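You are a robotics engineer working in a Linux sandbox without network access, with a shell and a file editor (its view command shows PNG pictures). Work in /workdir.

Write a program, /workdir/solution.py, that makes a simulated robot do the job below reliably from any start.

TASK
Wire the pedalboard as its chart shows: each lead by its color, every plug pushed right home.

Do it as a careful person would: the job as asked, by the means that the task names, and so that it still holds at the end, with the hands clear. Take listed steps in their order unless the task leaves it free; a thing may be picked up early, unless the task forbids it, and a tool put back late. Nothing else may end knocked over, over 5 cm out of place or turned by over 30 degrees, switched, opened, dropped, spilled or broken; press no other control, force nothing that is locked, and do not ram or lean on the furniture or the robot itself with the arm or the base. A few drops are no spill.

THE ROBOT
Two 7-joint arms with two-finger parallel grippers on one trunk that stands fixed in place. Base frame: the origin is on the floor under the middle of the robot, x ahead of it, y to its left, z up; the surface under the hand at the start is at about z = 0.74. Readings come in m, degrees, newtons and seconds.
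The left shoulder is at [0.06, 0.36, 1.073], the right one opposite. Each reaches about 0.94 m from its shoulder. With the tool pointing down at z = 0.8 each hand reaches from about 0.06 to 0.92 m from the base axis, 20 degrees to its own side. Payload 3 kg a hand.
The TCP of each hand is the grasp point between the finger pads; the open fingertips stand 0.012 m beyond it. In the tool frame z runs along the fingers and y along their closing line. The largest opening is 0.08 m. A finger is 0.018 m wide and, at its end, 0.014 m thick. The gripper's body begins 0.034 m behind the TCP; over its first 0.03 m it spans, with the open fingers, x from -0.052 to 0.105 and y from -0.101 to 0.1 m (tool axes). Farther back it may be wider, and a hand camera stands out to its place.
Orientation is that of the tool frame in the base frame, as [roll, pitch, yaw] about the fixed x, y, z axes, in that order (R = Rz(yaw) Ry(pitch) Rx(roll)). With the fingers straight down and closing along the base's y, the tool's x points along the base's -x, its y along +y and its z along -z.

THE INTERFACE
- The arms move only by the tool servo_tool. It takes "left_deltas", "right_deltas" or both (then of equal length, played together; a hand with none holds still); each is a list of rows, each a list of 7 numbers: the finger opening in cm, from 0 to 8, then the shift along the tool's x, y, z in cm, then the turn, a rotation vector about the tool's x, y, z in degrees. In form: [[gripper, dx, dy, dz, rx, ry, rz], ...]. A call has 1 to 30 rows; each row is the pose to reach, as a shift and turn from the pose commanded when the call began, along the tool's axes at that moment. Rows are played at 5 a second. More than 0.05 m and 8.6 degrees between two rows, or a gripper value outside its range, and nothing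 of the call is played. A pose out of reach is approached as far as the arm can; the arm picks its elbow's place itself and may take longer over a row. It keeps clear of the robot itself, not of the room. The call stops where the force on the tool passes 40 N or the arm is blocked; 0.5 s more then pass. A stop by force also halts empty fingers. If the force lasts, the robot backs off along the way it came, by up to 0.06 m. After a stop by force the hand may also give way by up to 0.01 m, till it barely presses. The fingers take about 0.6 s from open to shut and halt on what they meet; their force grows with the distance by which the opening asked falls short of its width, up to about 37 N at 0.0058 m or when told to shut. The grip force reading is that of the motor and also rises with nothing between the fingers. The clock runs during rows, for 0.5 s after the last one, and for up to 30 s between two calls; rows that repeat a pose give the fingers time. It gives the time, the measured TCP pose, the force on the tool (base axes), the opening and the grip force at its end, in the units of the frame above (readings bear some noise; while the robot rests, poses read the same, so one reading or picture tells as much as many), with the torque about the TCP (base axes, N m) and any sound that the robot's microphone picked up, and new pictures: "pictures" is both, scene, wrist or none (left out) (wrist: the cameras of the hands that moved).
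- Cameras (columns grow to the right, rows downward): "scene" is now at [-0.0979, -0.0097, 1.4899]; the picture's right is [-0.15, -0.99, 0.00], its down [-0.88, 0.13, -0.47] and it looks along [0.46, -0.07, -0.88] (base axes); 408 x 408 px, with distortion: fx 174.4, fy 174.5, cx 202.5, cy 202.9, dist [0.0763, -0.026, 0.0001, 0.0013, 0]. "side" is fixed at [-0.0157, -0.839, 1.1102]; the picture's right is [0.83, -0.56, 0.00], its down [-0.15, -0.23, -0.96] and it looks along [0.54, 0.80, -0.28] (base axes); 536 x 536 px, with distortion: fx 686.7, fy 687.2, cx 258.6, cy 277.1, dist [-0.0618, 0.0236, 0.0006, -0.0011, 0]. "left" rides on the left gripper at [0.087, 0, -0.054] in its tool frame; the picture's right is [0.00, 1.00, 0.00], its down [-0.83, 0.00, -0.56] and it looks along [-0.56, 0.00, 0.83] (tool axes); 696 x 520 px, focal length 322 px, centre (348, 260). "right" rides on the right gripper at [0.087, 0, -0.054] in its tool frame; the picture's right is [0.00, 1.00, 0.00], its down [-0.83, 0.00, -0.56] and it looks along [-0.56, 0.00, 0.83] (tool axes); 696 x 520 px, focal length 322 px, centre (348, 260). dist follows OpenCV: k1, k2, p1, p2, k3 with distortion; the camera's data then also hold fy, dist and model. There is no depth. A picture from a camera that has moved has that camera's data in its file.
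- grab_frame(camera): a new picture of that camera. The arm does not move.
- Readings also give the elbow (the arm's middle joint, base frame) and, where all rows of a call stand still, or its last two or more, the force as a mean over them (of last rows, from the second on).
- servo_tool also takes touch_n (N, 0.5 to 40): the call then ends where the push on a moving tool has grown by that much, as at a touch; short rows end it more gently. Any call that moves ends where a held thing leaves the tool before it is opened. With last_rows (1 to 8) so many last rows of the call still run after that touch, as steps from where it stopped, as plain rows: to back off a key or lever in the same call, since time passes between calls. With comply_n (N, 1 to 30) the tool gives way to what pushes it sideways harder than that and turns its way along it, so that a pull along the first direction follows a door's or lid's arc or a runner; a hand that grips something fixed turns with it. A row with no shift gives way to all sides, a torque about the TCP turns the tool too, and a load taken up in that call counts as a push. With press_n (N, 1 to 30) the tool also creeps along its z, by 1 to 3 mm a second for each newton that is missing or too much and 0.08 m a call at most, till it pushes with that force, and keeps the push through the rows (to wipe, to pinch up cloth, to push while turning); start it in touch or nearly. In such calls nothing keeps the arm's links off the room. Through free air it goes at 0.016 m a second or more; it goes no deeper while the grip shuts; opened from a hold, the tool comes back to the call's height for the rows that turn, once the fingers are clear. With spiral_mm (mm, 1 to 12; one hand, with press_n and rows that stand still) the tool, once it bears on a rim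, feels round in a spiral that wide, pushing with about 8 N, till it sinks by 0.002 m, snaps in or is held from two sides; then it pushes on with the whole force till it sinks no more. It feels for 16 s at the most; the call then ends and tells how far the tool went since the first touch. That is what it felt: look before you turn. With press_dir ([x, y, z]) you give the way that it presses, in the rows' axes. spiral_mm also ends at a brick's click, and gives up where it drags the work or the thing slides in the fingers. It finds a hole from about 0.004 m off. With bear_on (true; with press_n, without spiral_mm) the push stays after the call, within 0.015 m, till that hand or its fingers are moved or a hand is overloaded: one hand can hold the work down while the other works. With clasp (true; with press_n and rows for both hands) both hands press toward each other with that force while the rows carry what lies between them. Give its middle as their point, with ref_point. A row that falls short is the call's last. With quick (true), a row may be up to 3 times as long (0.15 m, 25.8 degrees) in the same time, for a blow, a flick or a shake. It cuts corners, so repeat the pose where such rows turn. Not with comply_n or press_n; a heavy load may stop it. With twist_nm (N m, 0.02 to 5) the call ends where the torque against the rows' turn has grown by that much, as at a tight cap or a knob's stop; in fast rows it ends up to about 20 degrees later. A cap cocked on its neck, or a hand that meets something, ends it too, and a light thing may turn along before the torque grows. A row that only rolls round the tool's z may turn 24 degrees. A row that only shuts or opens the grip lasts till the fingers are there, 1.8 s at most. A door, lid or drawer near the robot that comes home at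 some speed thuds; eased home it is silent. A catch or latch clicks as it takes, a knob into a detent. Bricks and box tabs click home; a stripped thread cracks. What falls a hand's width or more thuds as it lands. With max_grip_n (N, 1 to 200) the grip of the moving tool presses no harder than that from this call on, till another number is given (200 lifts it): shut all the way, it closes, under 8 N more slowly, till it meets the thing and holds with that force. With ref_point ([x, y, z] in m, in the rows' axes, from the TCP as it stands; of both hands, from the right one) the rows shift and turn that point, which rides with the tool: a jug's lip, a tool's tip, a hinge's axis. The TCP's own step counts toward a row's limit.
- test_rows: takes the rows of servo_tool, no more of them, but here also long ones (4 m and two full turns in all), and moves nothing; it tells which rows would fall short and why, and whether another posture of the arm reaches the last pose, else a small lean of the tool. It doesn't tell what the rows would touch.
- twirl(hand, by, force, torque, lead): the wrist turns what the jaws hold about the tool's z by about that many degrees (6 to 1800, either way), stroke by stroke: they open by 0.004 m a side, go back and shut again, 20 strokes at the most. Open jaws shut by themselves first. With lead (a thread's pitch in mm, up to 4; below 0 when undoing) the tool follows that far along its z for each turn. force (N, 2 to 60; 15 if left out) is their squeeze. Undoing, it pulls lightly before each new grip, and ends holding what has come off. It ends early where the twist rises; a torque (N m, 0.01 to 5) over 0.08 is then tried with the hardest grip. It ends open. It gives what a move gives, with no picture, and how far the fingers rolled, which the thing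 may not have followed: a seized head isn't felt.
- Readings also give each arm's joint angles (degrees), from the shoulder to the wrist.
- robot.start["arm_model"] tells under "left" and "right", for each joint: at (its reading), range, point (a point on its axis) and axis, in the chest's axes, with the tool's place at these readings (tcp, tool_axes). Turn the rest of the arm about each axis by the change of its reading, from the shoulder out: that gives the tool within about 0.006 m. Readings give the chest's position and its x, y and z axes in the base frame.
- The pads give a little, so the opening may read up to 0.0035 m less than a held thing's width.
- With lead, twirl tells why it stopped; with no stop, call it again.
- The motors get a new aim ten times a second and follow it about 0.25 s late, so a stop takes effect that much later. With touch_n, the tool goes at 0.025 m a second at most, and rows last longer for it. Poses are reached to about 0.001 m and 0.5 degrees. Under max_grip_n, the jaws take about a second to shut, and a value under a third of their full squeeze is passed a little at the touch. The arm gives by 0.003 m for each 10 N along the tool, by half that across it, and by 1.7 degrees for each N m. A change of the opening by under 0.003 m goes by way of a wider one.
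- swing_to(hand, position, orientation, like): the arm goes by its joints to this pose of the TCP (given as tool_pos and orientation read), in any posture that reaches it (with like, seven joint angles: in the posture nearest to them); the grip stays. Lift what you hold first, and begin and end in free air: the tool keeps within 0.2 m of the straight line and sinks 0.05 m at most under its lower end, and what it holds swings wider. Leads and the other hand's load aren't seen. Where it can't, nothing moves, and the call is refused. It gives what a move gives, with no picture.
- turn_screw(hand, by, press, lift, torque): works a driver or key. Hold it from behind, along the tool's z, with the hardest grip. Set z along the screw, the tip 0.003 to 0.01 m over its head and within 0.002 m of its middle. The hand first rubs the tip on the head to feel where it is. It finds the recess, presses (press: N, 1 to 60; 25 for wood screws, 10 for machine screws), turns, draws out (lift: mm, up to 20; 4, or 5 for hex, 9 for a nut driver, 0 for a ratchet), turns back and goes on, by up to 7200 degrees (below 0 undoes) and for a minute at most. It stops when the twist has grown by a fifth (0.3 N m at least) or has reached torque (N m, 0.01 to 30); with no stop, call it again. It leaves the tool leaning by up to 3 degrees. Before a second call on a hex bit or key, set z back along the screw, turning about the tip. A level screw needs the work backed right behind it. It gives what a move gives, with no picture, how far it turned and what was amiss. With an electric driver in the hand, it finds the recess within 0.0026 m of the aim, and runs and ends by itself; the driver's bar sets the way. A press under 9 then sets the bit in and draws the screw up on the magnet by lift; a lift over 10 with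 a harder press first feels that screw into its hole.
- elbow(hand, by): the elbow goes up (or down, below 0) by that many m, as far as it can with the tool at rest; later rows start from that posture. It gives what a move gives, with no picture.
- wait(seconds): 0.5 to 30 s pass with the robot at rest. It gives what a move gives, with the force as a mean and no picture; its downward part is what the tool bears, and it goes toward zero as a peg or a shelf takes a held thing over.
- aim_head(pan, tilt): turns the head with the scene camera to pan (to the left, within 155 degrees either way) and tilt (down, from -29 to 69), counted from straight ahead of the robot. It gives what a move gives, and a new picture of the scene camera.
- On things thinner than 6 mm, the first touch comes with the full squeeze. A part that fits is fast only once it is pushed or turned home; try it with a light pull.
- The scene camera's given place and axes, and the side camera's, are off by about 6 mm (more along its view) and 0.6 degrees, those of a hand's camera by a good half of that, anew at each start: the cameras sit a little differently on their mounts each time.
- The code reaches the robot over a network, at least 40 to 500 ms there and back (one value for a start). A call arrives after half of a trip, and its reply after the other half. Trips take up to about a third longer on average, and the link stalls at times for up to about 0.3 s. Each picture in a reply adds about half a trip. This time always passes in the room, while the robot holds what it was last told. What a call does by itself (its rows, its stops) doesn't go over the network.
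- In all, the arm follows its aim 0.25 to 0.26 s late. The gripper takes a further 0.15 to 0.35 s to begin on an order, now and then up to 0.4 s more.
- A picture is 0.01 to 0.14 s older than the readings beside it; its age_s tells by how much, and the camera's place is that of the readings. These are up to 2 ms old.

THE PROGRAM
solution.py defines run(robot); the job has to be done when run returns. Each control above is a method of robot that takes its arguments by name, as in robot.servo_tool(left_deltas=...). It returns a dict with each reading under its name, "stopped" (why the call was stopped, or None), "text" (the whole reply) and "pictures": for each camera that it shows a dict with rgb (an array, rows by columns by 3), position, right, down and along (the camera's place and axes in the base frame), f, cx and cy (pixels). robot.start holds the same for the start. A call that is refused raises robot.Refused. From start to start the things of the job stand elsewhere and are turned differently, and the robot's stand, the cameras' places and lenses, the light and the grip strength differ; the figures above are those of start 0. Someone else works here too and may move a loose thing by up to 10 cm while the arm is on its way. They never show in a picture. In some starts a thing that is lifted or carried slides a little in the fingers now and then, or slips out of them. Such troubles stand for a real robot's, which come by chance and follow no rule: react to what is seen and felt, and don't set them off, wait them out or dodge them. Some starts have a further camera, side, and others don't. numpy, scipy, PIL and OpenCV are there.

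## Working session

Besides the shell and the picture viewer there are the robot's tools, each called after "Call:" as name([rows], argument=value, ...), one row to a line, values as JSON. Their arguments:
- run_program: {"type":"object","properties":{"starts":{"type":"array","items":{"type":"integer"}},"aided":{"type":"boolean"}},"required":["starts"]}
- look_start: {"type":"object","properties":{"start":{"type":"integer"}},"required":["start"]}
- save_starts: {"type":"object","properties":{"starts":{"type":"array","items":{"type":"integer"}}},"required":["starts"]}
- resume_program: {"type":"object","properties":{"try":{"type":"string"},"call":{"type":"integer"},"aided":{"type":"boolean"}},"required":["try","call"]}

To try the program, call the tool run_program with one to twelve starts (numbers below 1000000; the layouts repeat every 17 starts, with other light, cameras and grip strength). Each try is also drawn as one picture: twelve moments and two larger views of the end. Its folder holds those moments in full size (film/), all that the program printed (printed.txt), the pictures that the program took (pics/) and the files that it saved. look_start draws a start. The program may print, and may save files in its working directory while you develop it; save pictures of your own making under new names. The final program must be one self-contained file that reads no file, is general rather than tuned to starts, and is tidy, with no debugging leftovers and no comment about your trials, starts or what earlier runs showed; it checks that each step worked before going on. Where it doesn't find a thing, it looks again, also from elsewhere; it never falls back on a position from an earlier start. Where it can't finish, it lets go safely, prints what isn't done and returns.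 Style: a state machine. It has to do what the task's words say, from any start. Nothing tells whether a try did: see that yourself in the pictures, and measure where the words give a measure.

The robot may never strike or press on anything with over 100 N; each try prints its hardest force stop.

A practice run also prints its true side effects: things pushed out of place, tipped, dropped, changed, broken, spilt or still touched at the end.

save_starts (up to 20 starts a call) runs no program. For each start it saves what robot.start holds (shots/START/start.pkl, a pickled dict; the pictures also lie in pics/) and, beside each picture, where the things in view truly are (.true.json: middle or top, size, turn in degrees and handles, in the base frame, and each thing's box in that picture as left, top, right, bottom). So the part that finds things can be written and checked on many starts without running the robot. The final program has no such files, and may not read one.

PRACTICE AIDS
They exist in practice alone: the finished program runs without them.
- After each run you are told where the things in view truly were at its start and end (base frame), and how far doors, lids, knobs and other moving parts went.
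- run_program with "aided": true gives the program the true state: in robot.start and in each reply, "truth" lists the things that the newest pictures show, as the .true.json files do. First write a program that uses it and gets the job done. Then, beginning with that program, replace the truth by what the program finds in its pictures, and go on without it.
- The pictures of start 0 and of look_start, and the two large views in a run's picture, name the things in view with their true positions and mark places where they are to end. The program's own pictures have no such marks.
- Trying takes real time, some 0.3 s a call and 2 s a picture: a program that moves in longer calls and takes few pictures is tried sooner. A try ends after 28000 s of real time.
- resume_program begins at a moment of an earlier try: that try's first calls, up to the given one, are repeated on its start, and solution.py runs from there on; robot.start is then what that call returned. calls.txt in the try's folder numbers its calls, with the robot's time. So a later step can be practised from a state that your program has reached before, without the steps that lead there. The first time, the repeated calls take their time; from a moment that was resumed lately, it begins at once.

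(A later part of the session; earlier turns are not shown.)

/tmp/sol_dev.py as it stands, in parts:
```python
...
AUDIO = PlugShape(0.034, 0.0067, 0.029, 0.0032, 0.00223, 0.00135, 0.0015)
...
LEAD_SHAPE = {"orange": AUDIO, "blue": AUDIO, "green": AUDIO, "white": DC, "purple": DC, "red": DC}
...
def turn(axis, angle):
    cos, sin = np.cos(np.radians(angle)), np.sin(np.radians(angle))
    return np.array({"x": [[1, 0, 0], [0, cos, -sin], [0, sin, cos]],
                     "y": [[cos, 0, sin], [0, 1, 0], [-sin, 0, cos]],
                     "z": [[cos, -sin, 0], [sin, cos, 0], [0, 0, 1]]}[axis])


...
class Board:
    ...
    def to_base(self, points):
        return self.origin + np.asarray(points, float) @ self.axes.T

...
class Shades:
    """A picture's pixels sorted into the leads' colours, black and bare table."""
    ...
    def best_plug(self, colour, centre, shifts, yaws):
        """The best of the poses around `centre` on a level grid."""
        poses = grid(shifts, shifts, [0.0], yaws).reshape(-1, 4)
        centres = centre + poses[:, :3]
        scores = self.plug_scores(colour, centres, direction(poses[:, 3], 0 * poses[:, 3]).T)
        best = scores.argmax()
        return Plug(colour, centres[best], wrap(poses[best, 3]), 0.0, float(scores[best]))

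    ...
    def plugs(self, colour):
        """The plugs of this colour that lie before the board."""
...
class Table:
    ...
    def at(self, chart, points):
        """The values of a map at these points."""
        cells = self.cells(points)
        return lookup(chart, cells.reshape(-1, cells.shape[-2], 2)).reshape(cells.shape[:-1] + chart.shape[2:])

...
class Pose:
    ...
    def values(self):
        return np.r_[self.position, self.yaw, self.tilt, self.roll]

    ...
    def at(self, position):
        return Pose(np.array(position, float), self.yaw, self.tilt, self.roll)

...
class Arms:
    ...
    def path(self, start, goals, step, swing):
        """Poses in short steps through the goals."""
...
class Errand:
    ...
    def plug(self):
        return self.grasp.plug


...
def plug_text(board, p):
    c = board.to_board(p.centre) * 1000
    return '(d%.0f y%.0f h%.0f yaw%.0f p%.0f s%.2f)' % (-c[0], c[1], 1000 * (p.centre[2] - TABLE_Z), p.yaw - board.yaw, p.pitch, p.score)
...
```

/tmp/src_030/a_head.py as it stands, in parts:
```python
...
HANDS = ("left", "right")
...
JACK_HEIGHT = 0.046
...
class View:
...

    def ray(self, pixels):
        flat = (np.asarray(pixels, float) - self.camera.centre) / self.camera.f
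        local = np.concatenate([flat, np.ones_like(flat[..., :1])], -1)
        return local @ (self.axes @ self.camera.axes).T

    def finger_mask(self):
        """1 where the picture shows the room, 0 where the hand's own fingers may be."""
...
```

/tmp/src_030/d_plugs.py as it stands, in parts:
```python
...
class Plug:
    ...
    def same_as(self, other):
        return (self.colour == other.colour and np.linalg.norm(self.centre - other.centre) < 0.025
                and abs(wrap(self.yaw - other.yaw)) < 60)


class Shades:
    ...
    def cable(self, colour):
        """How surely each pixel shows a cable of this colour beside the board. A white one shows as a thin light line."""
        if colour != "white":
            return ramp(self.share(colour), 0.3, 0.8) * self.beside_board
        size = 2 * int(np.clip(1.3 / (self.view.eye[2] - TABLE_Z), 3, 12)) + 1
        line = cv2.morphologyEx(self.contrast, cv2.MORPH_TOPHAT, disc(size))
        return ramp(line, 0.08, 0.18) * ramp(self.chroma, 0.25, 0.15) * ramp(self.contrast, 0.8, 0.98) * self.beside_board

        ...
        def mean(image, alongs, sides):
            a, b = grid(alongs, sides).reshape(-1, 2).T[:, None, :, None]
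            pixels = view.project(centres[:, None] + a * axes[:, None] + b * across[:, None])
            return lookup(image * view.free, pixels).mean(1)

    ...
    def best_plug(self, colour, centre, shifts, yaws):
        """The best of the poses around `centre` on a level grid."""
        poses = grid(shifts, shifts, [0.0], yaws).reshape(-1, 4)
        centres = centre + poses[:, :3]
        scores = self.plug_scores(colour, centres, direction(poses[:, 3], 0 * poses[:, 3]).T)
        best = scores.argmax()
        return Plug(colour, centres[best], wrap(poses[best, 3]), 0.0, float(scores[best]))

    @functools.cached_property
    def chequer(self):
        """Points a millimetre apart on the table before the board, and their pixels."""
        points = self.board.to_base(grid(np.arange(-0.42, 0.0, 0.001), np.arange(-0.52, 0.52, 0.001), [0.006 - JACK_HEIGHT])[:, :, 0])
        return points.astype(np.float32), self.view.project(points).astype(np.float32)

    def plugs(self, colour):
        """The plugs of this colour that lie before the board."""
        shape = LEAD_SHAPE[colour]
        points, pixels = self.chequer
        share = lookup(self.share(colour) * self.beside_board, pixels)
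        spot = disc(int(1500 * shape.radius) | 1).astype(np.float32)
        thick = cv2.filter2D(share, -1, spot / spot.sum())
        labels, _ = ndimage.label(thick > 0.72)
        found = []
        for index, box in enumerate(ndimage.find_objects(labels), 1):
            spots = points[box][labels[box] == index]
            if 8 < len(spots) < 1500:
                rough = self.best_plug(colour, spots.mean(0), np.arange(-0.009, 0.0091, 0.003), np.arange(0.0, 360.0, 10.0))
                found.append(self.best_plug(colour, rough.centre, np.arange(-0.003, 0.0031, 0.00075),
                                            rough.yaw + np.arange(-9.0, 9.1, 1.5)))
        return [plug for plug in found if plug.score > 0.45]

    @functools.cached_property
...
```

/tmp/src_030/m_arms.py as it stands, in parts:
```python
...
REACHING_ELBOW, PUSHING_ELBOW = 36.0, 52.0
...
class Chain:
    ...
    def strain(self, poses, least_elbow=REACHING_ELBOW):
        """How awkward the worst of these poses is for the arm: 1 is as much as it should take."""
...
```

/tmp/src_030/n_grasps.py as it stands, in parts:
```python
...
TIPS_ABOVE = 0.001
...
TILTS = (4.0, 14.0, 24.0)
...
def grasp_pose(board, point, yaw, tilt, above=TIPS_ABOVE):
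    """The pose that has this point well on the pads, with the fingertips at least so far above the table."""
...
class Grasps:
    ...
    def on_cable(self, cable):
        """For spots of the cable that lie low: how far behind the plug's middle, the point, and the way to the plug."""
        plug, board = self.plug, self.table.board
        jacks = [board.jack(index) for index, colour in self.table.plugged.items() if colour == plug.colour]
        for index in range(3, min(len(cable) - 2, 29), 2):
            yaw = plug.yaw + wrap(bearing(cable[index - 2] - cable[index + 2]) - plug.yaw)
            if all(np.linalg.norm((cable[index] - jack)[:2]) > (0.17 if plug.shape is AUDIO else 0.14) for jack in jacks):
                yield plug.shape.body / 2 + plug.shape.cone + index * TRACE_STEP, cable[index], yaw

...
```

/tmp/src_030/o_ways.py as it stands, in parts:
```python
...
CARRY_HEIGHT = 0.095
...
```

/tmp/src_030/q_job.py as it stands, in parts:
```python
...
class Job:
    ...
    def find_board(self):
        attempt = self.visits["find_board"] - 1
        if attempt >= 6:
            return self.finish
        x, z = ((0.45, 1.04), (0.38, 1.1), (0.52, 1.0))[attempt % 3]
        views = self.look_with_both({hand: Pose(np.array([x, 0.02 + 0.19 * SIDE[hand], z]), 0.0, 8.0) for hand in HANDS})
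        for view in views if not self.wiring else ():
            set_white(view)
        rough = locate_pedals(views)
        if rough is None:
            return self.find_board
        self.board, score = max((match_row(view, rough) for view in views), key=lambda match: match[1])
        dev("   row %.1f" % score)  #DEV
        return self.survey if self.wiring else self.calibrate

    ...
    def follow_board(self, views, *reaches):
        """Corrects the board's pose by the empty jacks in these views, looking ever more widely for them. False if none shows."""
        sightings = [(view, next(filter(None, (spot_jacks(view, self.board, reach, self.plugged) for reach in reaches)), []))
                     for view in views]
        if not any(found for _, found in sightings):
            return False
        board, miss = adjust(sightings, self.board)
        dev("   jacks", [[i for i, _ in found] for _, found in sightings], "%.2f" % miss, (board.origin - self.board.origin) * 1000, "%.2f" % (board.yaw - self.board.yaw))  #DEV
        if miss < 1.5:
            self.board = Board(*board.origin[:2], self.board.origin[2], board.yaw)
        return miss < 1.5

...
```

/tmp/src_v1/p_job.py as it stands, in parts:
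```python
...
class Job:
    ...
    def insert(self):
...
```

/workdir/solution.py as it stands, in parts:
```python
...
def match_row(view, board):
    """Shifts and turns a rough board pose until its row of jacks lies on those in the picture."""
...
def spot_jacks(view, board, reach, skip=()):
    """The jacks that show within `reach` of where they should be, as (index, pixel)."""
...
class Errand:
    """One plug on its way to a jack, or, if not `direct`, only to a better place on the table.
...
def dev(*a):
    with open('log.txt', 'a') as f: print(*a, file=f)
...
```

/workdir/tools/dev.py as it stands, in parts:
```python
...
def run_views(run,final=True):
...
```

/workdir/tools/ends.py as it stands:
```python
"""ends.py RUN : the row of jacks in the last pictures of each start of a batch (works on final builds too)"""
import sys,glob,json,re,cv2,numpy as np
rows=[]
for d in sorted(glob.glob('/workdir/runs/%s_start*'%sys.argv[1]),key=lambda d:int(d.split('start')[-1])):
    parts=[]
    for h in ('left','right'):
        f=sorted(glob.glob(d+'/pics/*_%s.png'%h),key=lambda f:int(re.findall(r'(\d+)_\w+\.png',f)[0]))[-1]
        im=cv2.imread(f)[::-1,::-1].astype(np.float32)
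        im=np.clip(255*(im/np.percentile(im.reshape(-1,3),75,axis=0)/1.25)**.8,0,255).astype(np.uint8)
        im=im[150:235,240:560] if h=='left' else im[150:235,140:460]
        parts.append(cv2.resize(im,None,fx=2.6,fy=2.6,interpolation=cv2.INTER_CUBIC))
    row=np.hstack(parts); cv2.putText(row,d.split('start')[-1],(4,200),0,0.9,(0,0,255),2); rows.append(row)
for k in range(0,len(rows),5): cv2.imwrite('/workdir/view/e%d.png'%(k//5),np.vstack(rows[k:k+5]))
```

View /workdir/view/a.png

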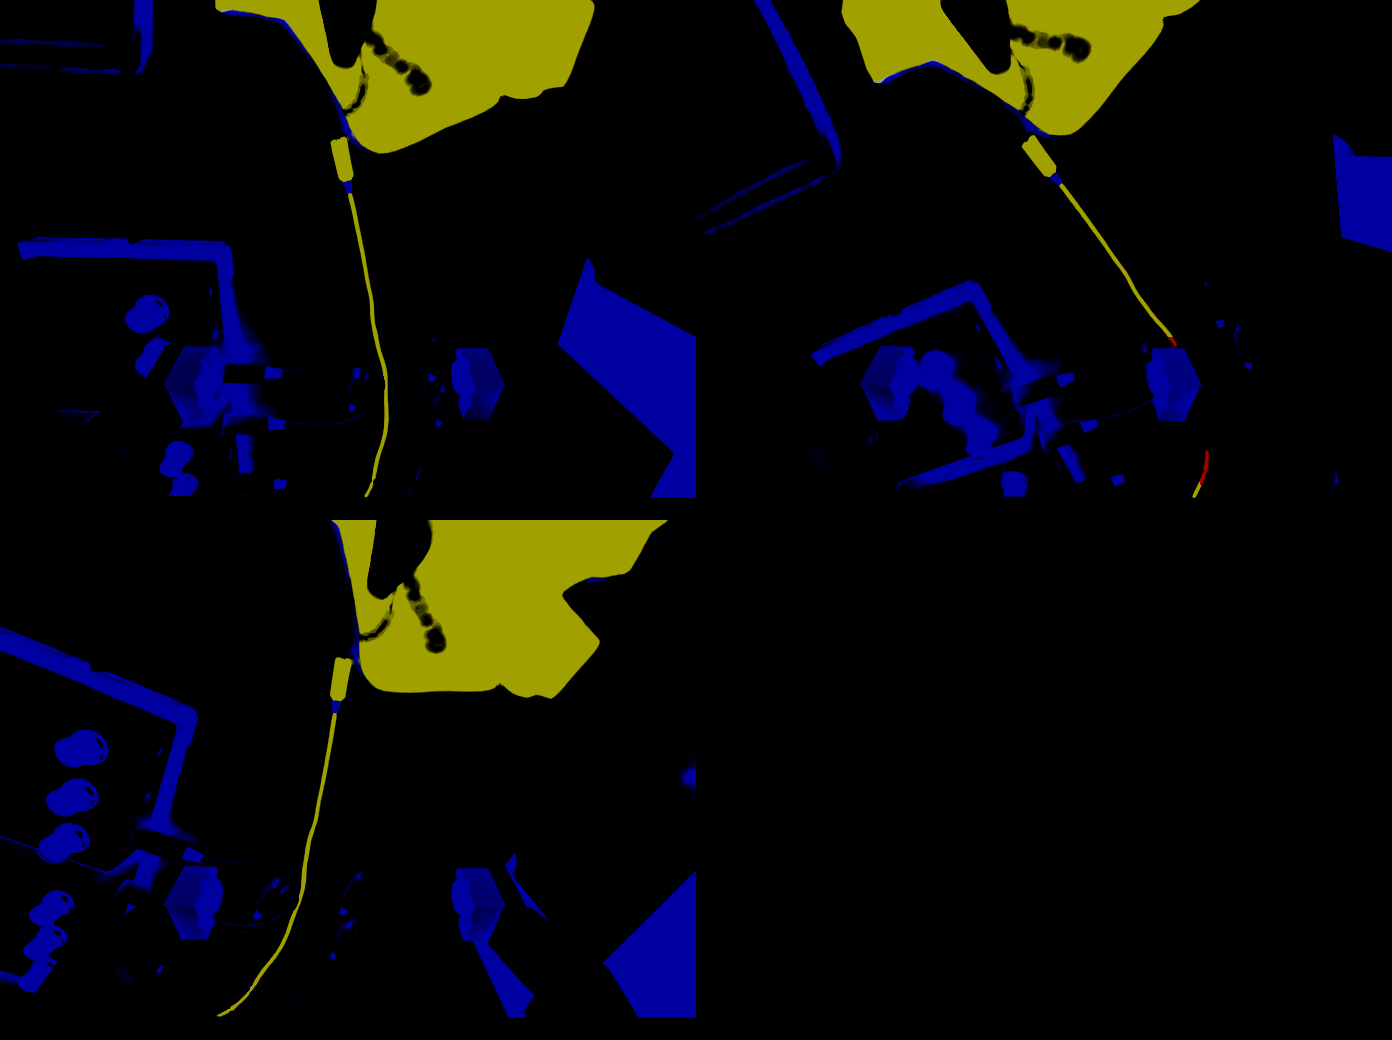

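```bash
cd /workdir; grep -n "red 12" runs/030_start121/log.txt | cut -c1-200; cat > /tmp/d.py <<'E'
import sys; sys.path.insert(0,'/workdir/tools')
from dev import *
cams,V=run_views('030_start121')
ims=[]
for v in [v for v in V if v.tag=='survey' and 585<v.time<1200 and v.hand=='right']:
    board=Board(*v.extra['board']); sh=Shades(v,board,v.extra['plugged'])
    c=board.to_base([-0.081,-0.338,-0.04])
    print(v.time,[plug_text(board,sh.best_plug('red',c,np.arange(-0.004,0.0041,0.00075),y+np.arange(-21,22,1.5))) for y in (-75,95)],[plug_text(board,p) for p in sh.plugs('red')])
E
python3 /tmp/d.py
```

```text
145:   red 12 (d145 y158 h6 yaw110 p0 s1.00) 4.0 [body skew-64 tilt4 open71 behind-7 z14 cost4.6]
147:   red 12 (d61 y-244 h6 yaw-92 p0 s0.98) 3.3 None
174:   red 12 (d82 y-339 h6 yaw-269 p0 s0.92) 0.0 [body skew0 tilt4 open25 behind2 z15 cost0.0]
177:  >> right red 12 False (d82 y-339 h6 yaw91 p0 s0.92) [body skew0 tilt4 open25 behind2 z15 cost0.0]
184:   red 12 (d82 y-339 h6 yaw-270 p0 s0.89) 0.0 [body skew24 tilt4 open35 behind1 z15 cost1.0]
187:  >> right red 12 False (d82 y-339 h6 yaw90 p0 s0.89) [body skew24 tilt4 open35 behind1 z15 cost1.0]
194:   red 12 (d81 y-340 h6 yaw-270 p0 s0.88) 0.0 [body skew-24 tilt4 open35 behind1 z15 cost1.0]
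197:  >> right red 12 False (d81 y-340 h6 yaw90 p0 s0.88) [body skew-24 tilt4 open35 behind1 z15 cost1.0]
204:   red 12 (d81 y-340 h6 yaw-270 p0 s0.87) 0.0 [body skew43 tilt4 open44 behind-0 z15 cost1.7]
236:   red 12 (d82 y-336 h6 yaw-76 p0 s0.93) 0.0 [body skew0 tilt4 open25 behind2 z14 cost0.0]
264:   red 12 (d82 y-336 h6 yaw-75 p0 s0.95) 0.0 [body skew0 tilt4 open25 behind2 z15 cost0.2]
296:   red 12 (d81 y-336 h6 yaw-73 p0 s0.97) 0.0 [body skew0 tilt4 open25 behind-2 z15 cost0.3]
323:   red 12 (d81 y-336 h6 yaw-73 p0 s0.93) 0.0 [body skew0 tilt4 open25 behind-2 z14 cost0.3]
355:   red 12 (d82 y-336 h6 yaw-75 p0 s0.94) 0.0 [body skew0 tilt4 open25 behind2 z14 cost0.2]
383:   red 12 (d81 y-337 h6 yaw-73 p0 s0.98) 0.0 [body skew0 tilt4 open25 behind-2 z14 cost0.3]
386:  >> right red 12 True (d81 y-337 h6 yaw-73 p0 s0.98) [body skew0 tilt4 open25 behind-2 z14 cost0.3]
592.3 ['(d81 y-338 h6 yaw-78 p0 s0.98)', '(d81 y-340 h6 yaw90 p0 s0.92)'] ['(d82 y-339 h6 yaw91 p0 s0.92)']
611.3 ['(d81 y-339 h6 yaw-78 p0 s0.93)', '(d82 y-339 h6 yaw90 p0 s0.88)'] ['(d82 y-339 h6 yaw90 p0 s0.89)']
629.9 ['(d81 y-339 h6 yaw-77 p0 s0.95)', '(d82 y-339 h6 yaw89 p0 s0.88)'] ['(d82 y-340 h6 yaw90 p0 s0.88)']
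650.0 ['(d81 y-339 h6 yaw-77 p0 s0.92)', '(d81 y-339 h6 yaw90 p0 s0.88)'] ['(d81 y-340 h6 yaw90 p0 s0.87)']
754.6 ['(d83 y-336 h6 yaw-75 p0 s0.93)', '(d83 y-337 h6 yaw90 p0 s0.74)'] ['(d82 y-336 h6 yaw-73 p0 s0.93)']
825.5 ['(d81 y-336 h6 yaw-74 p0 s0.95)', '(d82 y-337 h6 yaw90 p0 s0.76)'] ['(d81 y-336 h6 yaw-75 p0 s0.95)', '(d31 y22 h6 yaw-173 p0 s0.54)']
912.6 ['(d82 y-336 h6 yaw-75 p0 s0.97)', '(d82 y-338 h6 yaw90 p0 s0.80)'] ['(d81 y-336 h6 yaw-73 p0 s0.97)', '(d31 y22 h6 yaw-172 p0 s0.56)']
989.2 ['(d81 y-336 h6 yaw-75 p0 s0.93)', '(d82 y-337 h6 yaw90 p0 s0.72)'] ['(d81 y-336 h6 yaw-73 p0 s0.93)']
1092.3 ['(d83 y-337 h6 yaw-75 p0 s0.93)', '(d83 y-338 h6 yaw89 p0 s0.73)'] ['(d83 y-336 h6 yaw-75 p0 s0.94)', '(d32 y22 h6 yaw-172 p0 s0.55)']
1175.4 ['(d82 y-337 h6 yaw-75 p0 s0.99)', '(d83 y-337 h6 yaw90 p0 s0.79)'] ['(d82 y-337 h6 yaw-76 p0 s0.98)']
```

```bash
cd /workdir; python3 - <<'E'
def sub(f,a,b,n=1):
    s=open(f).read(); assert s.count(a)==n,(f,a,s.count(a)); open(f,'w').write(s.replace(a,b))
sub('src/d_plugs.py','''        found = []
        for index, box in enumerate(ndimage.find_objects(labels), 1):
            spots = points[box][labels[box] == index]
            if 8 < len(spots) < 1500:
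                rough = self.best_plug(colour, spots.mean(0), np.arange(-0.009, 0.0091, 0.003), np.arange(0.0, 360.0, 10.0))
                found.append(self.best_plug(colour, rough.centre, np.arange(-0.003, 0.0031, 0.00075),
                                            rough.yaw + np.arange(-9.0, 9.1, 1.5)))
        return [plug for plug in found if plug.score > 0.45]
''','''        blobs = (points[box][labels[box] == index] for index, box in enumerate(ndimage.find_objects(labels), 1))
        found = (self.plug_near(colour, spots.mean(0)) for spots in blobs if 8 < len(spots) < 1500)
        return [plug for plug in found if plug.score > 0.45]
''')
sub('src/d_plugs.py','''    @functools.cached_property
    def chequer(self):''','''    def plug_near(self, colour, centre):
        """The plug that fits best about this point, tried either way round."""
        coarse, fine = np.arange(-0.009, 0.0091, 0.003), np.arange(-0.003, 0.0031, 0.00075)
        rough = self.best_plug(colour, centre, coarse, np.arange(0.0, 360.0, 10.0))
        reverse = self.best_plug(colour, centre, coarse, rough.yaw + np.arange(150.0, 211.0, 10.0))
        fits = (self.best_plug(colour, plug.centre, fine, plug.yaw + np.arange(-9.0, 9.1, 1.5)) for plug in (rough, reverse))
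        return max(fits, key=lambda plug: plug.score)

    @functools.cached_property
    def chequer(self):''')
sub('src/n_grasps.py','''        """For spots of the cable that lie low: how far behind the plug's middle, the point, and the way to the plug."""
''','''        """For spots of the cable that lie on the table: how far behind the plug's middle, the point, and the way to the plug."""
''')
sub('src/n_grasps.py','''            if all(np.linalg.norm((cable[index] - jack)[:2]) > (0.17 if plug.shape is AUDIO else 0.14) for jack in jacks):
''','''            low = all(np.linalg.norm((cable[index] - jack)[:2]) > (0.17 if plug.shape is AUDIO else 0.14) for jack in jacks)
            if low and self.table.at(self.table.margin, cable[index, None])[0] > 0.0:
''')
E
python3 /tmp/d.py | cut -c1-170
cat > /tmp/cmp.py <<'E'
import sys; sys.path.insert(0,'/workdir/tools')
from dev import *
new=Shades.plug_near
def old(self,colour,centre):
    rough=self.best_plug(colour,centre,np.arange(-0.009,0.0091,0.003),np.arange(0.0,360.0,10.0))
    return self.best_plug(colour,rough.centre,np.arange(-0.003,0.0031,0.00075),rough.yaw+np.arange(-9.0,9.1,1.5))
n=0
for run in sys.argv[1:]:
    cams,V=run_views(run)
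    for v in [v for v in V if v.tag=='survey'][::3]:
        board=Board(*v.extra['board']); sh=Shades(v,board,v.extra['plugged'])
        for c in LEAD_SHAPE:
            if list(v.extra['plugged'].values()).count(c)==2: continue
            Shades.plug_near=old; a=sh.plugs(c); Shades.plug_near=new; b=sh.plugs(c); n+=len(b)
            for p in b:
                if not any(p.same_as(q) for q in a): print(run,v.time,v.hand,c,plug_text(board,p),[plug_text(board,q) for q in a if np.linalg.norm(q.centre-p.centre)<0.03])
print(n)
E
python3 /tmp/cmp.py 030_start115 030_start118 030_start119 030_start120 030_start122 & python3 /tmp/cmp.py 030_start124 030_start126 030_start127 030_start130 030_start121; wait
```

```text
592.3 ['(d81 y-338 h6 yaw-78 p0 s0.98)', '(d81 y-340 h6 yaw90 p0 s0.92)'] ['(d81 y-338 h6 yaw-78 p0 s0.98)']
611.3 ['(d81 y-339 h6 yaw-78 p0 s0.93)', '(d82 y-339 h6 yaw90 p0 s0.88)'] ['(d81 y-339 h6 yaw-78 p0 s0.93)']
629.9 ['(d81 y-339 h6 yaw-77 p0 s0.95)', '(d82 y-339 h6 yaw89 p0 s0.88)'] ['(d82 y-338 h6 yaw-78 p0 s0.93)']
650.0 ['(d81 y-339 h6 yaw-77 p0 s0.92)', '(d81 y-339 h6 yaw90 p0 s0.88)'] ['(d81 y-338 h6 yaw-78 p0 s0.92)']
754.6 ['(d83 y-336 h6 yaw-75 p0 s0.93)', '(d83 y-337 h6 yaw90 p0 s0.74)'] ['(d82 y-336 h6 yaw-73 p0 s0.93)']
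825.5 ['(d81 y-336 h6 yaw-74 p0 s0.95)', '(d82 y-337 h6 yaw90 p0 s0.76)'] ['(d81 y-336 h6 yaw-75 p0 s0.95)', '(d31 y22 h6 yaw-173 p0 s0.54)']
912.6 ['(d82 y-336 h6 yaw-75 p0 s0.97)', '(d82 y-338 h6 yaw90 p0 s0.80)'] ['(d81 y-336 h6 yaw-73 p0 s0.97)', '(d31 y22 h6 yaw-172 p0 s0.56)']
989.2 ['(d81 y-336 h6 yaw-75 p0 s0.93)', '(d82 y-337 h6 yaw90 p0 s0.72)'] ['(d81 y-336 h6 yaw-73 p0 s0.93)']
1092.3 ['(d83 y-337 h6 yaw-75 p0 s0.93)', '(d83 y-338 h6 yaw89 p0 s0.73)'] ['(d83 y-336 h6 yaw-75 p0 s0.94)', '(d32 y22 h6 yaw-172 p0 s0.55)']
1175.4 ['(d82 y-337 h6 yaw-75 p0 s0.99)', '(d83 y-337 h6 yaw90 p0 s0.79)'] ['(d82 y-337 h6 yaw-76 p0 s0.98)']
249
030_start126 62.2 left green (d63 y493 h5 yaw12 p0 s0.55) ['(d80 y492 h5 yaw174 p0 s0.52)']
030_start126 555.3 left orange (d32 y494 h6 yaw-169 p0 s0.66) ['(d32 y494 h6 yaw10 p0 s0.56)']
030_start121 611.3 right red (d81 y-339 h6 yaw-78 p0 s0.93) ['(d82 y-339 h6 yaw90 p0 s0.89)']
259
```

```bash
cd /workdir; ./build.sh final; grep -n "dev(\|DEV\|open(\|pickle\|truth\|import " solution.py; awk 'length>140{print FILENAME":"FNR": "length}' solution.py; python3 -m pyflakes solution.py 2>&1 | head; cat src/c_chart.py; python3 - <<'E'
import ast,re,collections
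s=open('/workdir/solution.py').read(); t=ast.parse(s)
names=[n.name for n in ast.walk(t) if isinstance(n,(ast.FunctionDef,ast.ClassDef))]
names+=[x.id for n in t.body if isinstance(n,ast.Assign) for tg in n.targets for x in ast.walk(tg) if isinstance(x,ast.Name)]
print([n for n in names if len(re.findall(r'\b'+n+r'\b',s))<2])
# unused locals
for f in ast.walk(t):
    if isinstance(f,ast.FunctionDef):
        st={x.id for x in ast.walk(f) if isinstance(x,ast.Name) and isinstance(x.ctx,ast.Store)}|{a.arg for a in f.args.args}
        ld={x.id for x in ast.walk(f) if isinstance(x,ast.Name) and isinstance(x.ctx,ast.Load)}
        u=st-ld-{'_','self'}
        if u: print(f.name,u)
print(len(s.splitlines()), len(re.findall(r'\n\n\n\n',s)))
E
```

```text
2205 solution.py
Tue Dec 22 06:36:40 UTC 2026
7:import collections
8:import functools
9:import itertools
10:from dataclasses import dataclass, replace
12:import cv2
13:import numpy as np
14:from scipy import ndimage
15:from scipy.optimize import least_squares
16:from scipy.spatial.distance import cdist
17:from scipy.spatial.transform import Rotation
solution.py:1069: 145
solution.py:1111: 154
solution.py:1222: 148
solution.py:1407: 147
solution.py:1851: 144
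python3.13: No module named pyflakes

# ---------------------------------------------------------------- reading the chart

def chart_mappings(image):
    """Mappings from the chart's drawing to the picture, one for each row of coloured pedals in it.

    The drawing's coordinates are the board's y and the way down from the pedals' upper edge.
    """
    found = []
    for colour, _ in PEDALS:
        mask = cv2.medianBlur((colour_share(image, colour) > 0.25).astype(np.uint8), 3)
        mask = cv2.morphologyEx(mask, cv2.MORPH_CLOSE, np.ones((15, 9)))
        mask = cv2.morphologyEx(mask, cv2.MORPH_CLOSE, np.ones((3, 13)))
        mask = cv2.morphologyEx(mask, cv2.MORPH_OPEN, np.ones((9, 19)))
        outlines = [outline[:, 0] for outline in cv2.findContours(mask, cv2.RETR_EXTERNAL, cv2.CHAIN_APPROX_NONE)[0]]
        found.append([[outline[(outline @ way).argmax()] for way in ((-1, -1), (1, -1), (-1, 1), (1, 1))]
                      for outline in outlines if cv2.contourArea(outline) > 500])
    model = np.array([(y + across, down) for _, y in PEDALS for down in (0.0, 0.1) for across in (0.0465, -0.0465)])
    for boxes in itertools.product(*found):
        mapping, fitting = cv2.findHomography(model, np.array(boxes, float).reshape(-1, 2), cv2.RANSAC, 3.5)
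        if mapping is not None and fitting.sum() >= 11:
            yield mapping


def read_chart(view):
    """The two jacks of each lead, by its colour; None if the chart can't be made out."""
    image = np.ascontiguousarray(view.image[::-1, ::-1])
    for mapping, shift in itertools.product(chart_mappings(image), (0.0, -0.002, 0.002)):
        def colours(ys, downs):
            return lookup(image, cv2.perspectiveTransform(grid(ys, downs), mapping))

        paper = np.median(colours(np.linspace(0.22, 0.26, 9), np.linspace(0.11, 0.15, 9)), (0, 1))
        plugs = colours(JACK_Y + shift, np.linspace(0.082, 0.110, 12)) / np.maximum(paper, 0.05)
        wiring = {}
        for colour, shape in LEAD_SHAPE.items():
            share = ramp(plugs.min(-1), 0.55, 0.8) if colour == "white" else colour_share(plugs, colour)
            score = np.minimum(share[:, :5].mean(1), share[:, 7:].mean(1))
            wiring[colour] = [index for index, jack in enumerate(JACKS) if jack[2] is shape and score[index] > 0.5]
        used = [*itertools.chain(*wiring.values())]
        if all(len(jacks) == 2 for jacks in wiring.values()) and len(set(used)) == len(used):
            return wiring
    return None
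['ray']
find_board {'score'}
2205 1
```

```bash
cd /workdir; for n in 1069 1111 1222 1407 1851; do sed -n ${n}p solution.py; done; grep -n -B2 -A3 -P '^$' solution.py | python3 -c "
s=open('/workdir/solution.py').read(); i=s.index('\n\n\n\n'); print(repr(s[i-100:i+100]))"; awk 'length>130' solution.py | wc -l; grep -n "\.ray(" tools/*.py | head -3
```

```text
        self.reading = self.robot.servo_tool(pictures="none", **{hand + "_deltas": [[100 * float(opening)] + [0.0] * 6 for opening in openings]})
HAND_ENDS = ((0.015, 0.093, -0.034), (0.015, 0.096, -0.036), (0.016, 0.099, -0.039), (0.017, 0.101, -0.042), (0.02, 0.102, -0.047), (0.02, 0.102, -0.054))
            pose = grasp_pose(board, grasp.point, grasp.pose.yaw, np.clip(tilt + lean, -15.0, TILTS[-1]), above if tilt == TILTS[0] else TIPS_ABOVE)
    ways = np.hstack([ways, ways[:, -1:] + np.array([[0.0, 0.0, JACK_HEIGHT - CARRY_HEIGHT, 0.0], [0.055, 0.0, JACK_HEIGHT - CARRY_HEIGHT, 0.0]])])
        return Errand(min(HANDS, key=lambda hand: self.arms.chains[hand].strain([grasp.pose], PUSHING_ELBOW)), grasp, jack, True, unplug=unplug)
'     self.aim[hand] = Pose.of(goal.values + (0.3 * miss if load < 2.0 else 0.0))\n        return True\n\n\n\n# ---------------------------------------------------------------- choosing a grasp\n\nFINGER_TIP '
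28
```

```bash
cd /workdir; python3 - <<'E'
import glob
def sub(f,a,b,n=1):
    s=open(f).read(); assert s.count(a)==n,(f,a,s.count(a)); open(f,'w').write(s.replace(a,b))
sub('src/m_arms.py','''        self.reading = self.robot.servo_tool(pictures="none", **{hand + "_deltas": [[100 * float(opening)] + [0.0] * 6 for opening in openings]})
''','''        rows = [[100 * float(opening)] + [0.0] * 6 for opening in openings]
        self.reading = self.robot.servo_tool(pictures="none", **{hand + "_deltas": rows})
''')
s=open('src/m_arms.py').read(); open('src/m_arms.py','w').write(s.rstrip('\n')+'\n')
sub('src/n_grasps.py','''(0.016, 0.099, -0.039), (0.017,''','''(0.016, 0.099, -0.039),
             (0.017,''')
sub('src/n_grasps.py','''            pose = grasp_pose(board, grasp.point, grasp.pose.yaw, np.clip(tilt + lean, -15.0, TILTS[-1]), above if tilt == TILTS[0] else TIPS_ABOVE)
''','''            height = above if tilt == TILTS[0] else TIPS_ABOVE
            pose = grasp_pose(board, grasp.point, grasp.pose.yaw, np.clip(tilt + lean, -15.0, TILTS[-1]), height)
''')
sub('src/o_ways.py','''    ways = np.hstack([ways, ways[:, -1:] + np.array([[0.0, 0.0, JACK_HEIGHT - CARRY_HEIGHT, 0.0], [0.055, 0.0, JACK_HEIGHT - CARRY_HEIGHT, 0.0]])])
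''','''    plugging = np.array([[ahead, 0.0, JACK_HEIGHT - CARRY_HEIGHT, 0.0] for ahead in (0.0, 0.055)])
    ways = np.hstack([ways, ways[:, -1:] + plugging])
''')
sub('src/q_job.py','''        return Errand(min(HANDS, key=lambda hand: self.arms.chains[hand].strain([grasp.pose], PUSHING_ELBOW)), grasp, jack, True, unplug=unplug)
''','''        hand = min(HANDS, key=lambda hand: self.arms.chains[hand].strain([grasp.pose], PUSHING_ELBOW))
        return Errand(hand, grasp, jack, True, unplug=unplug)
''')
sub('src/q_job.py','''        self.board, score = max((match_row(view, rough) for view in views), key=lambda match: match[1])
        dev("   row %.1f" % score)  #DEV
''','''        self.board, _ = max((match_row(view, rough) for view in views), key=lambda match: match[1])
''')
sub('src/a_head.py','''    def ray(self, pixels):
        flat = (np.asarray(pixels, float) - self.camera.centre) / self.camera.f
        local = np.concatenate([flat, np.ones_like(flat[..., :1])], -1)
        return local @ (self.axes @ self.camera.axes).T

''','')
sub('src/q_job.py','''        sightings = [(view, next(filter(None, (spot_jacks(view, self.board, reach, self.plugged) for reach in reaches)), []))
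                     for view in views]
''','''        def spotted(view):
            return next(filter(None, (spot_jacks(view, self.board, reach, self.plugged) for reach in reaches)), [])

        sightings = [(view, spotted(view)) for view in views]
''')
E
./build.sh final; awk 'length>128{print FNR": "$0}' solution.py | cut -c1-170; grep -n "#" solution.py | cut -c1-150
```

```text
2206 solution.py
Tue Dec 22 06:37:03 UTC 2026
489:         cone = [(-half - along * shape.cone, side * ((1 - along) * shape.cone_radius + along * shape.cable_radius), 0.0, side, 0.0)
528:         points = self.board.to_base(grid(np.arange(-0.42, 0.0, 0.001), np.arange(-0.52, 0.52, 0.001), [0.006 - JACK_HEIGHT])[:, :, 0])
548:         boxes += [grid([-JACKS[index][2].body - 0.002, 0.0], JACK_Y[index] + [-0.008, 0.008], [-0.007, 0.007]) for index in plugged]
568:         scores = [shades.outline_scores(plug.colour, centres, axes) + (weight and weight * shades.plug_scores(plug.colour, centres, axes))
574:     along, height, pitch = grid(np.arange(-0.004, 0.0041, 0.002), np.arange(0.0, 0.04, 0.002), np.arange(-42.0, 22.0, 7.0)).reshape(-1, 3).T
594:         for edge, sense in ((rear + shape.cone_radius * facing, 1), (rear - shape.cone * normal + shape.cable_radius * facing, -1)):
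639:         edges += [(-half - share * shape.cone, (1 - share) * shape.cone_radius + share * (shape.cable_radius + 0.00075), side * 92, 0)
737:         self.nearest = np.argmin([np.linalg.norm((self.points - shades.view.eye)[..., :2], axis=-1) - lookup(shades.view.free, pixels)
777:         bare = self.mosaic([(shades.chroma < 0.16) * (shades.image.mean(-1) > 0.45) * shades.view.free for shades in self.pictures])
787:         on_table = [plug for plug in found if self.at(self.margin, plug.centre[None])[0] > (-0.025 if plug.score > 0.75 else 0.005)]
813:         return np.vstack([np.zeros((0, 3))] + [line[:-1] + share * np.diff(line, axis=0) for line in lines for share in np.arange(5) / 5])
843:         cv2.line(chart, *(tuple(map(int, np.round(self.cells(point)))) for point in (start, end)), value, int(round(2 * radius / CELL)))
1160:         return replace(self, plug=replace(self.plug, yaw=self.plug.yaw + angle), pose=replace(self.pose, yaw=self.pose.yaw + angle))
1211:         return float(np.max(table.at(self.obstacles, swept)[..., 0] * (1.0 + 6.0 * ramp(table.at(table.margin, swept), 0.08, 0.04))))
1251:         """For spots of the cable that lie on the table: how far behind the plug's middle, the point, and the way to the plug."""
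1262:         for (behind, point, yaw), skew, spare in itertools.product(self.on_cable(cable), (0, -30, 30, -51, 51), (0.006, 0.0035)):
1266:                 cost = 3.5 + 12 * behind + abs(skew) / 25 + 0.004 / spare + 6.0 * between[2] + 2.5 * beneath[2] + self.knock(point, skew)
1361:         away = level(back + np.clip(wrap(bearing(tracks[:, -1] - anchor) - back), -sway, sway) * np.exp(-spring * shove / leash))
1389:         lows = grid(np.arange(-0.16, -0.09, 0.02), goal[1] + np.arange(-0.15, 0.151, 0.03), [CARRY_HEIGHT], [-90.0, 90.0]).reshape(-1, 4)
1392:         lows, highs = goal, grid(np.arange(-0.185, -0.05, 0.025), np.arange(-0.34, 0.341, 0.03), [height], [goal[3]]).reshape(-1, 4)
1407:     awkward = np.mean([spot_costs(table, table.crowding(tail, 0.018), tracks[:, -1], yaws) for tracks, yaws, _, _ in outcomes], 0)
1420:         vias = [Pose(board.to_base([x, y, height - JACK_HEIGHT]), board.yaw + yaw, TILTS[0]) for x, y, height, yaw in ways[index, 1:4]]
1429:     return [Pose.of(start.values + share * (goal.values - start.values)).shifted(0.7 * bulge) for share, bulge in zip(shares, bulges)]
1561:         return any(min(jacks) < min(self.wiring[colour]) and max(self.wiring[colour]) < max(jacks) for jacks in self.wiring.values())
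1564:         """A lead that was begun comes first, then a nested one, then those nearest to the board; one that gives trouble waits."""
1635:         poses = grid(np.arange(-0.25, -0.085, 0.01), np.arange(-0.3, 0.301, 0.015), np.arange(-150.0, 151.0, 20.0)).reshape(-1, 3)
1647:             costs += 15.0 * np.linalg.norm(spots - root_at(first) - arc_end(length, final_bend(first, errand.jack) + yaws), axis=1)
1790:         """Corrects the board's pose by the empty jacks in these views, looking ever more widely for them. False if none shows."""
1870:         return self.arms.move(self.errand.hand, pose.at_height(max(aim.position[2], HOVER_Z)), pose.at_height(HOVER_Z), **options)
1990:             arms.move(hand, arms.aim[hand].shifted(0.001 * UP - (x + overhang) * self.board.axes[:, 0]), step=0.005, touch_n=6.0)
1993:         slack = 0.015 * (first in self.plugged and not self.holds_body()) * unit(self.board.jack(first) - arms.aim[hand].position)
2022:         room = clearance(self.board, set(self.plugged) - {errand.jack}, self.before_jack(-shape.pin), self.arms.width(errand.hand))
2023:         strain = self.arms.chains[errand.hand].strain([self.before_jack(0.0), self.before_jack(-shape.pin - 0.005)], PUSHING_ELBOW)
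2048:             arms.move(errand.hand, errand.origin.at_height(arms.aim[errand.hand].position[2]), step=0.02, swing=7.0, touch_n=8.0)
2118:         arms.move(hand, arms.aim[hand].shifted((depth - self.depth()) * self.board.axes[:, 0]), step=step, rest=2, touch_n=force)
24:# ---------------------------------------------------------------- the things of the job
49:# The board's frame has its origin at the middle jack, x into the pedals and y to the left.
63:# ---------------------------------------------------------------- geometry
130:# ---------------------------------------------------------------- cameras
223:# ---------------------------------------------------------------- finding the board
345:# ---------------------------------------------------------------- reading the chart
387:# ---------------------------------------------------------------- finding plugs
485:        # Each entry: the place along the axis, sideways, and ahead as the camera sees it; the outward way.
607:# ---------------------------------------------------------------- the plug in the fingers
721:# ---------------------------------------------------------------- what lies on the table
876:# ---------------------------------------------------------------- moving the arms
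880:# The least bend of the elbow for reaching, and for pushing a plug in.
1096:# ---------------------------------------------------------------- choosing a grasp
1105:# Half the depth, half the width and the place along the tool's z of the gripper's bevelled ends.
1284:# ---------------------------------------------------------------- where to carry a plug
1290:# How a cable shoves its free end about: the least share of its length that it spans, the most that it sways,
1291:# and how readily it straightens while it pushes. A thick cable may spring straight or buckle; a thin one is limp.
1432:# ---------------------------------------------------------------- choosing what to do next
1665:# ---------------------------------------------------------------- the job
1677:# Poses over the board: x, y (for the left hand), z, yaw and tilt.
1715:    # ------------------------------------------------------------ getting about
1744:    # ------------------------------------------------------------ the board and its chart
1802:    # ------------------------------------------------------------ choosing the next errand
1858:    # ------------------------------------------------------------ picking a plug up
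2026:    # ------------------------------------------------------------ putting it down again
2077:    # ------------------------------------------------------------ plugging it in
2172:    # ------------------------------------------------------------ the end
```

```bash
cd /workdir; python3 - <<'E'
def sub(f,a,b,n=1):
    s=open(f).read(); assert s.count(a)==n,(f,a,s.count(a)); open(f,'w').write(s.replace(a,b))
sub('src/q_job.py','''"""Corrects the board's pose by the empty jacks in these views, looking ever more widely for them. False if none shows."""''','''"""Corrects the board's pose by the empty jacks in these views, sought within each reach in turn. False if none shows."""''')
E
./build.sh /tmp/exp.py
```

```text
2288 solution.py
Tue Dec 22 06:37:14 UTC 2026
```

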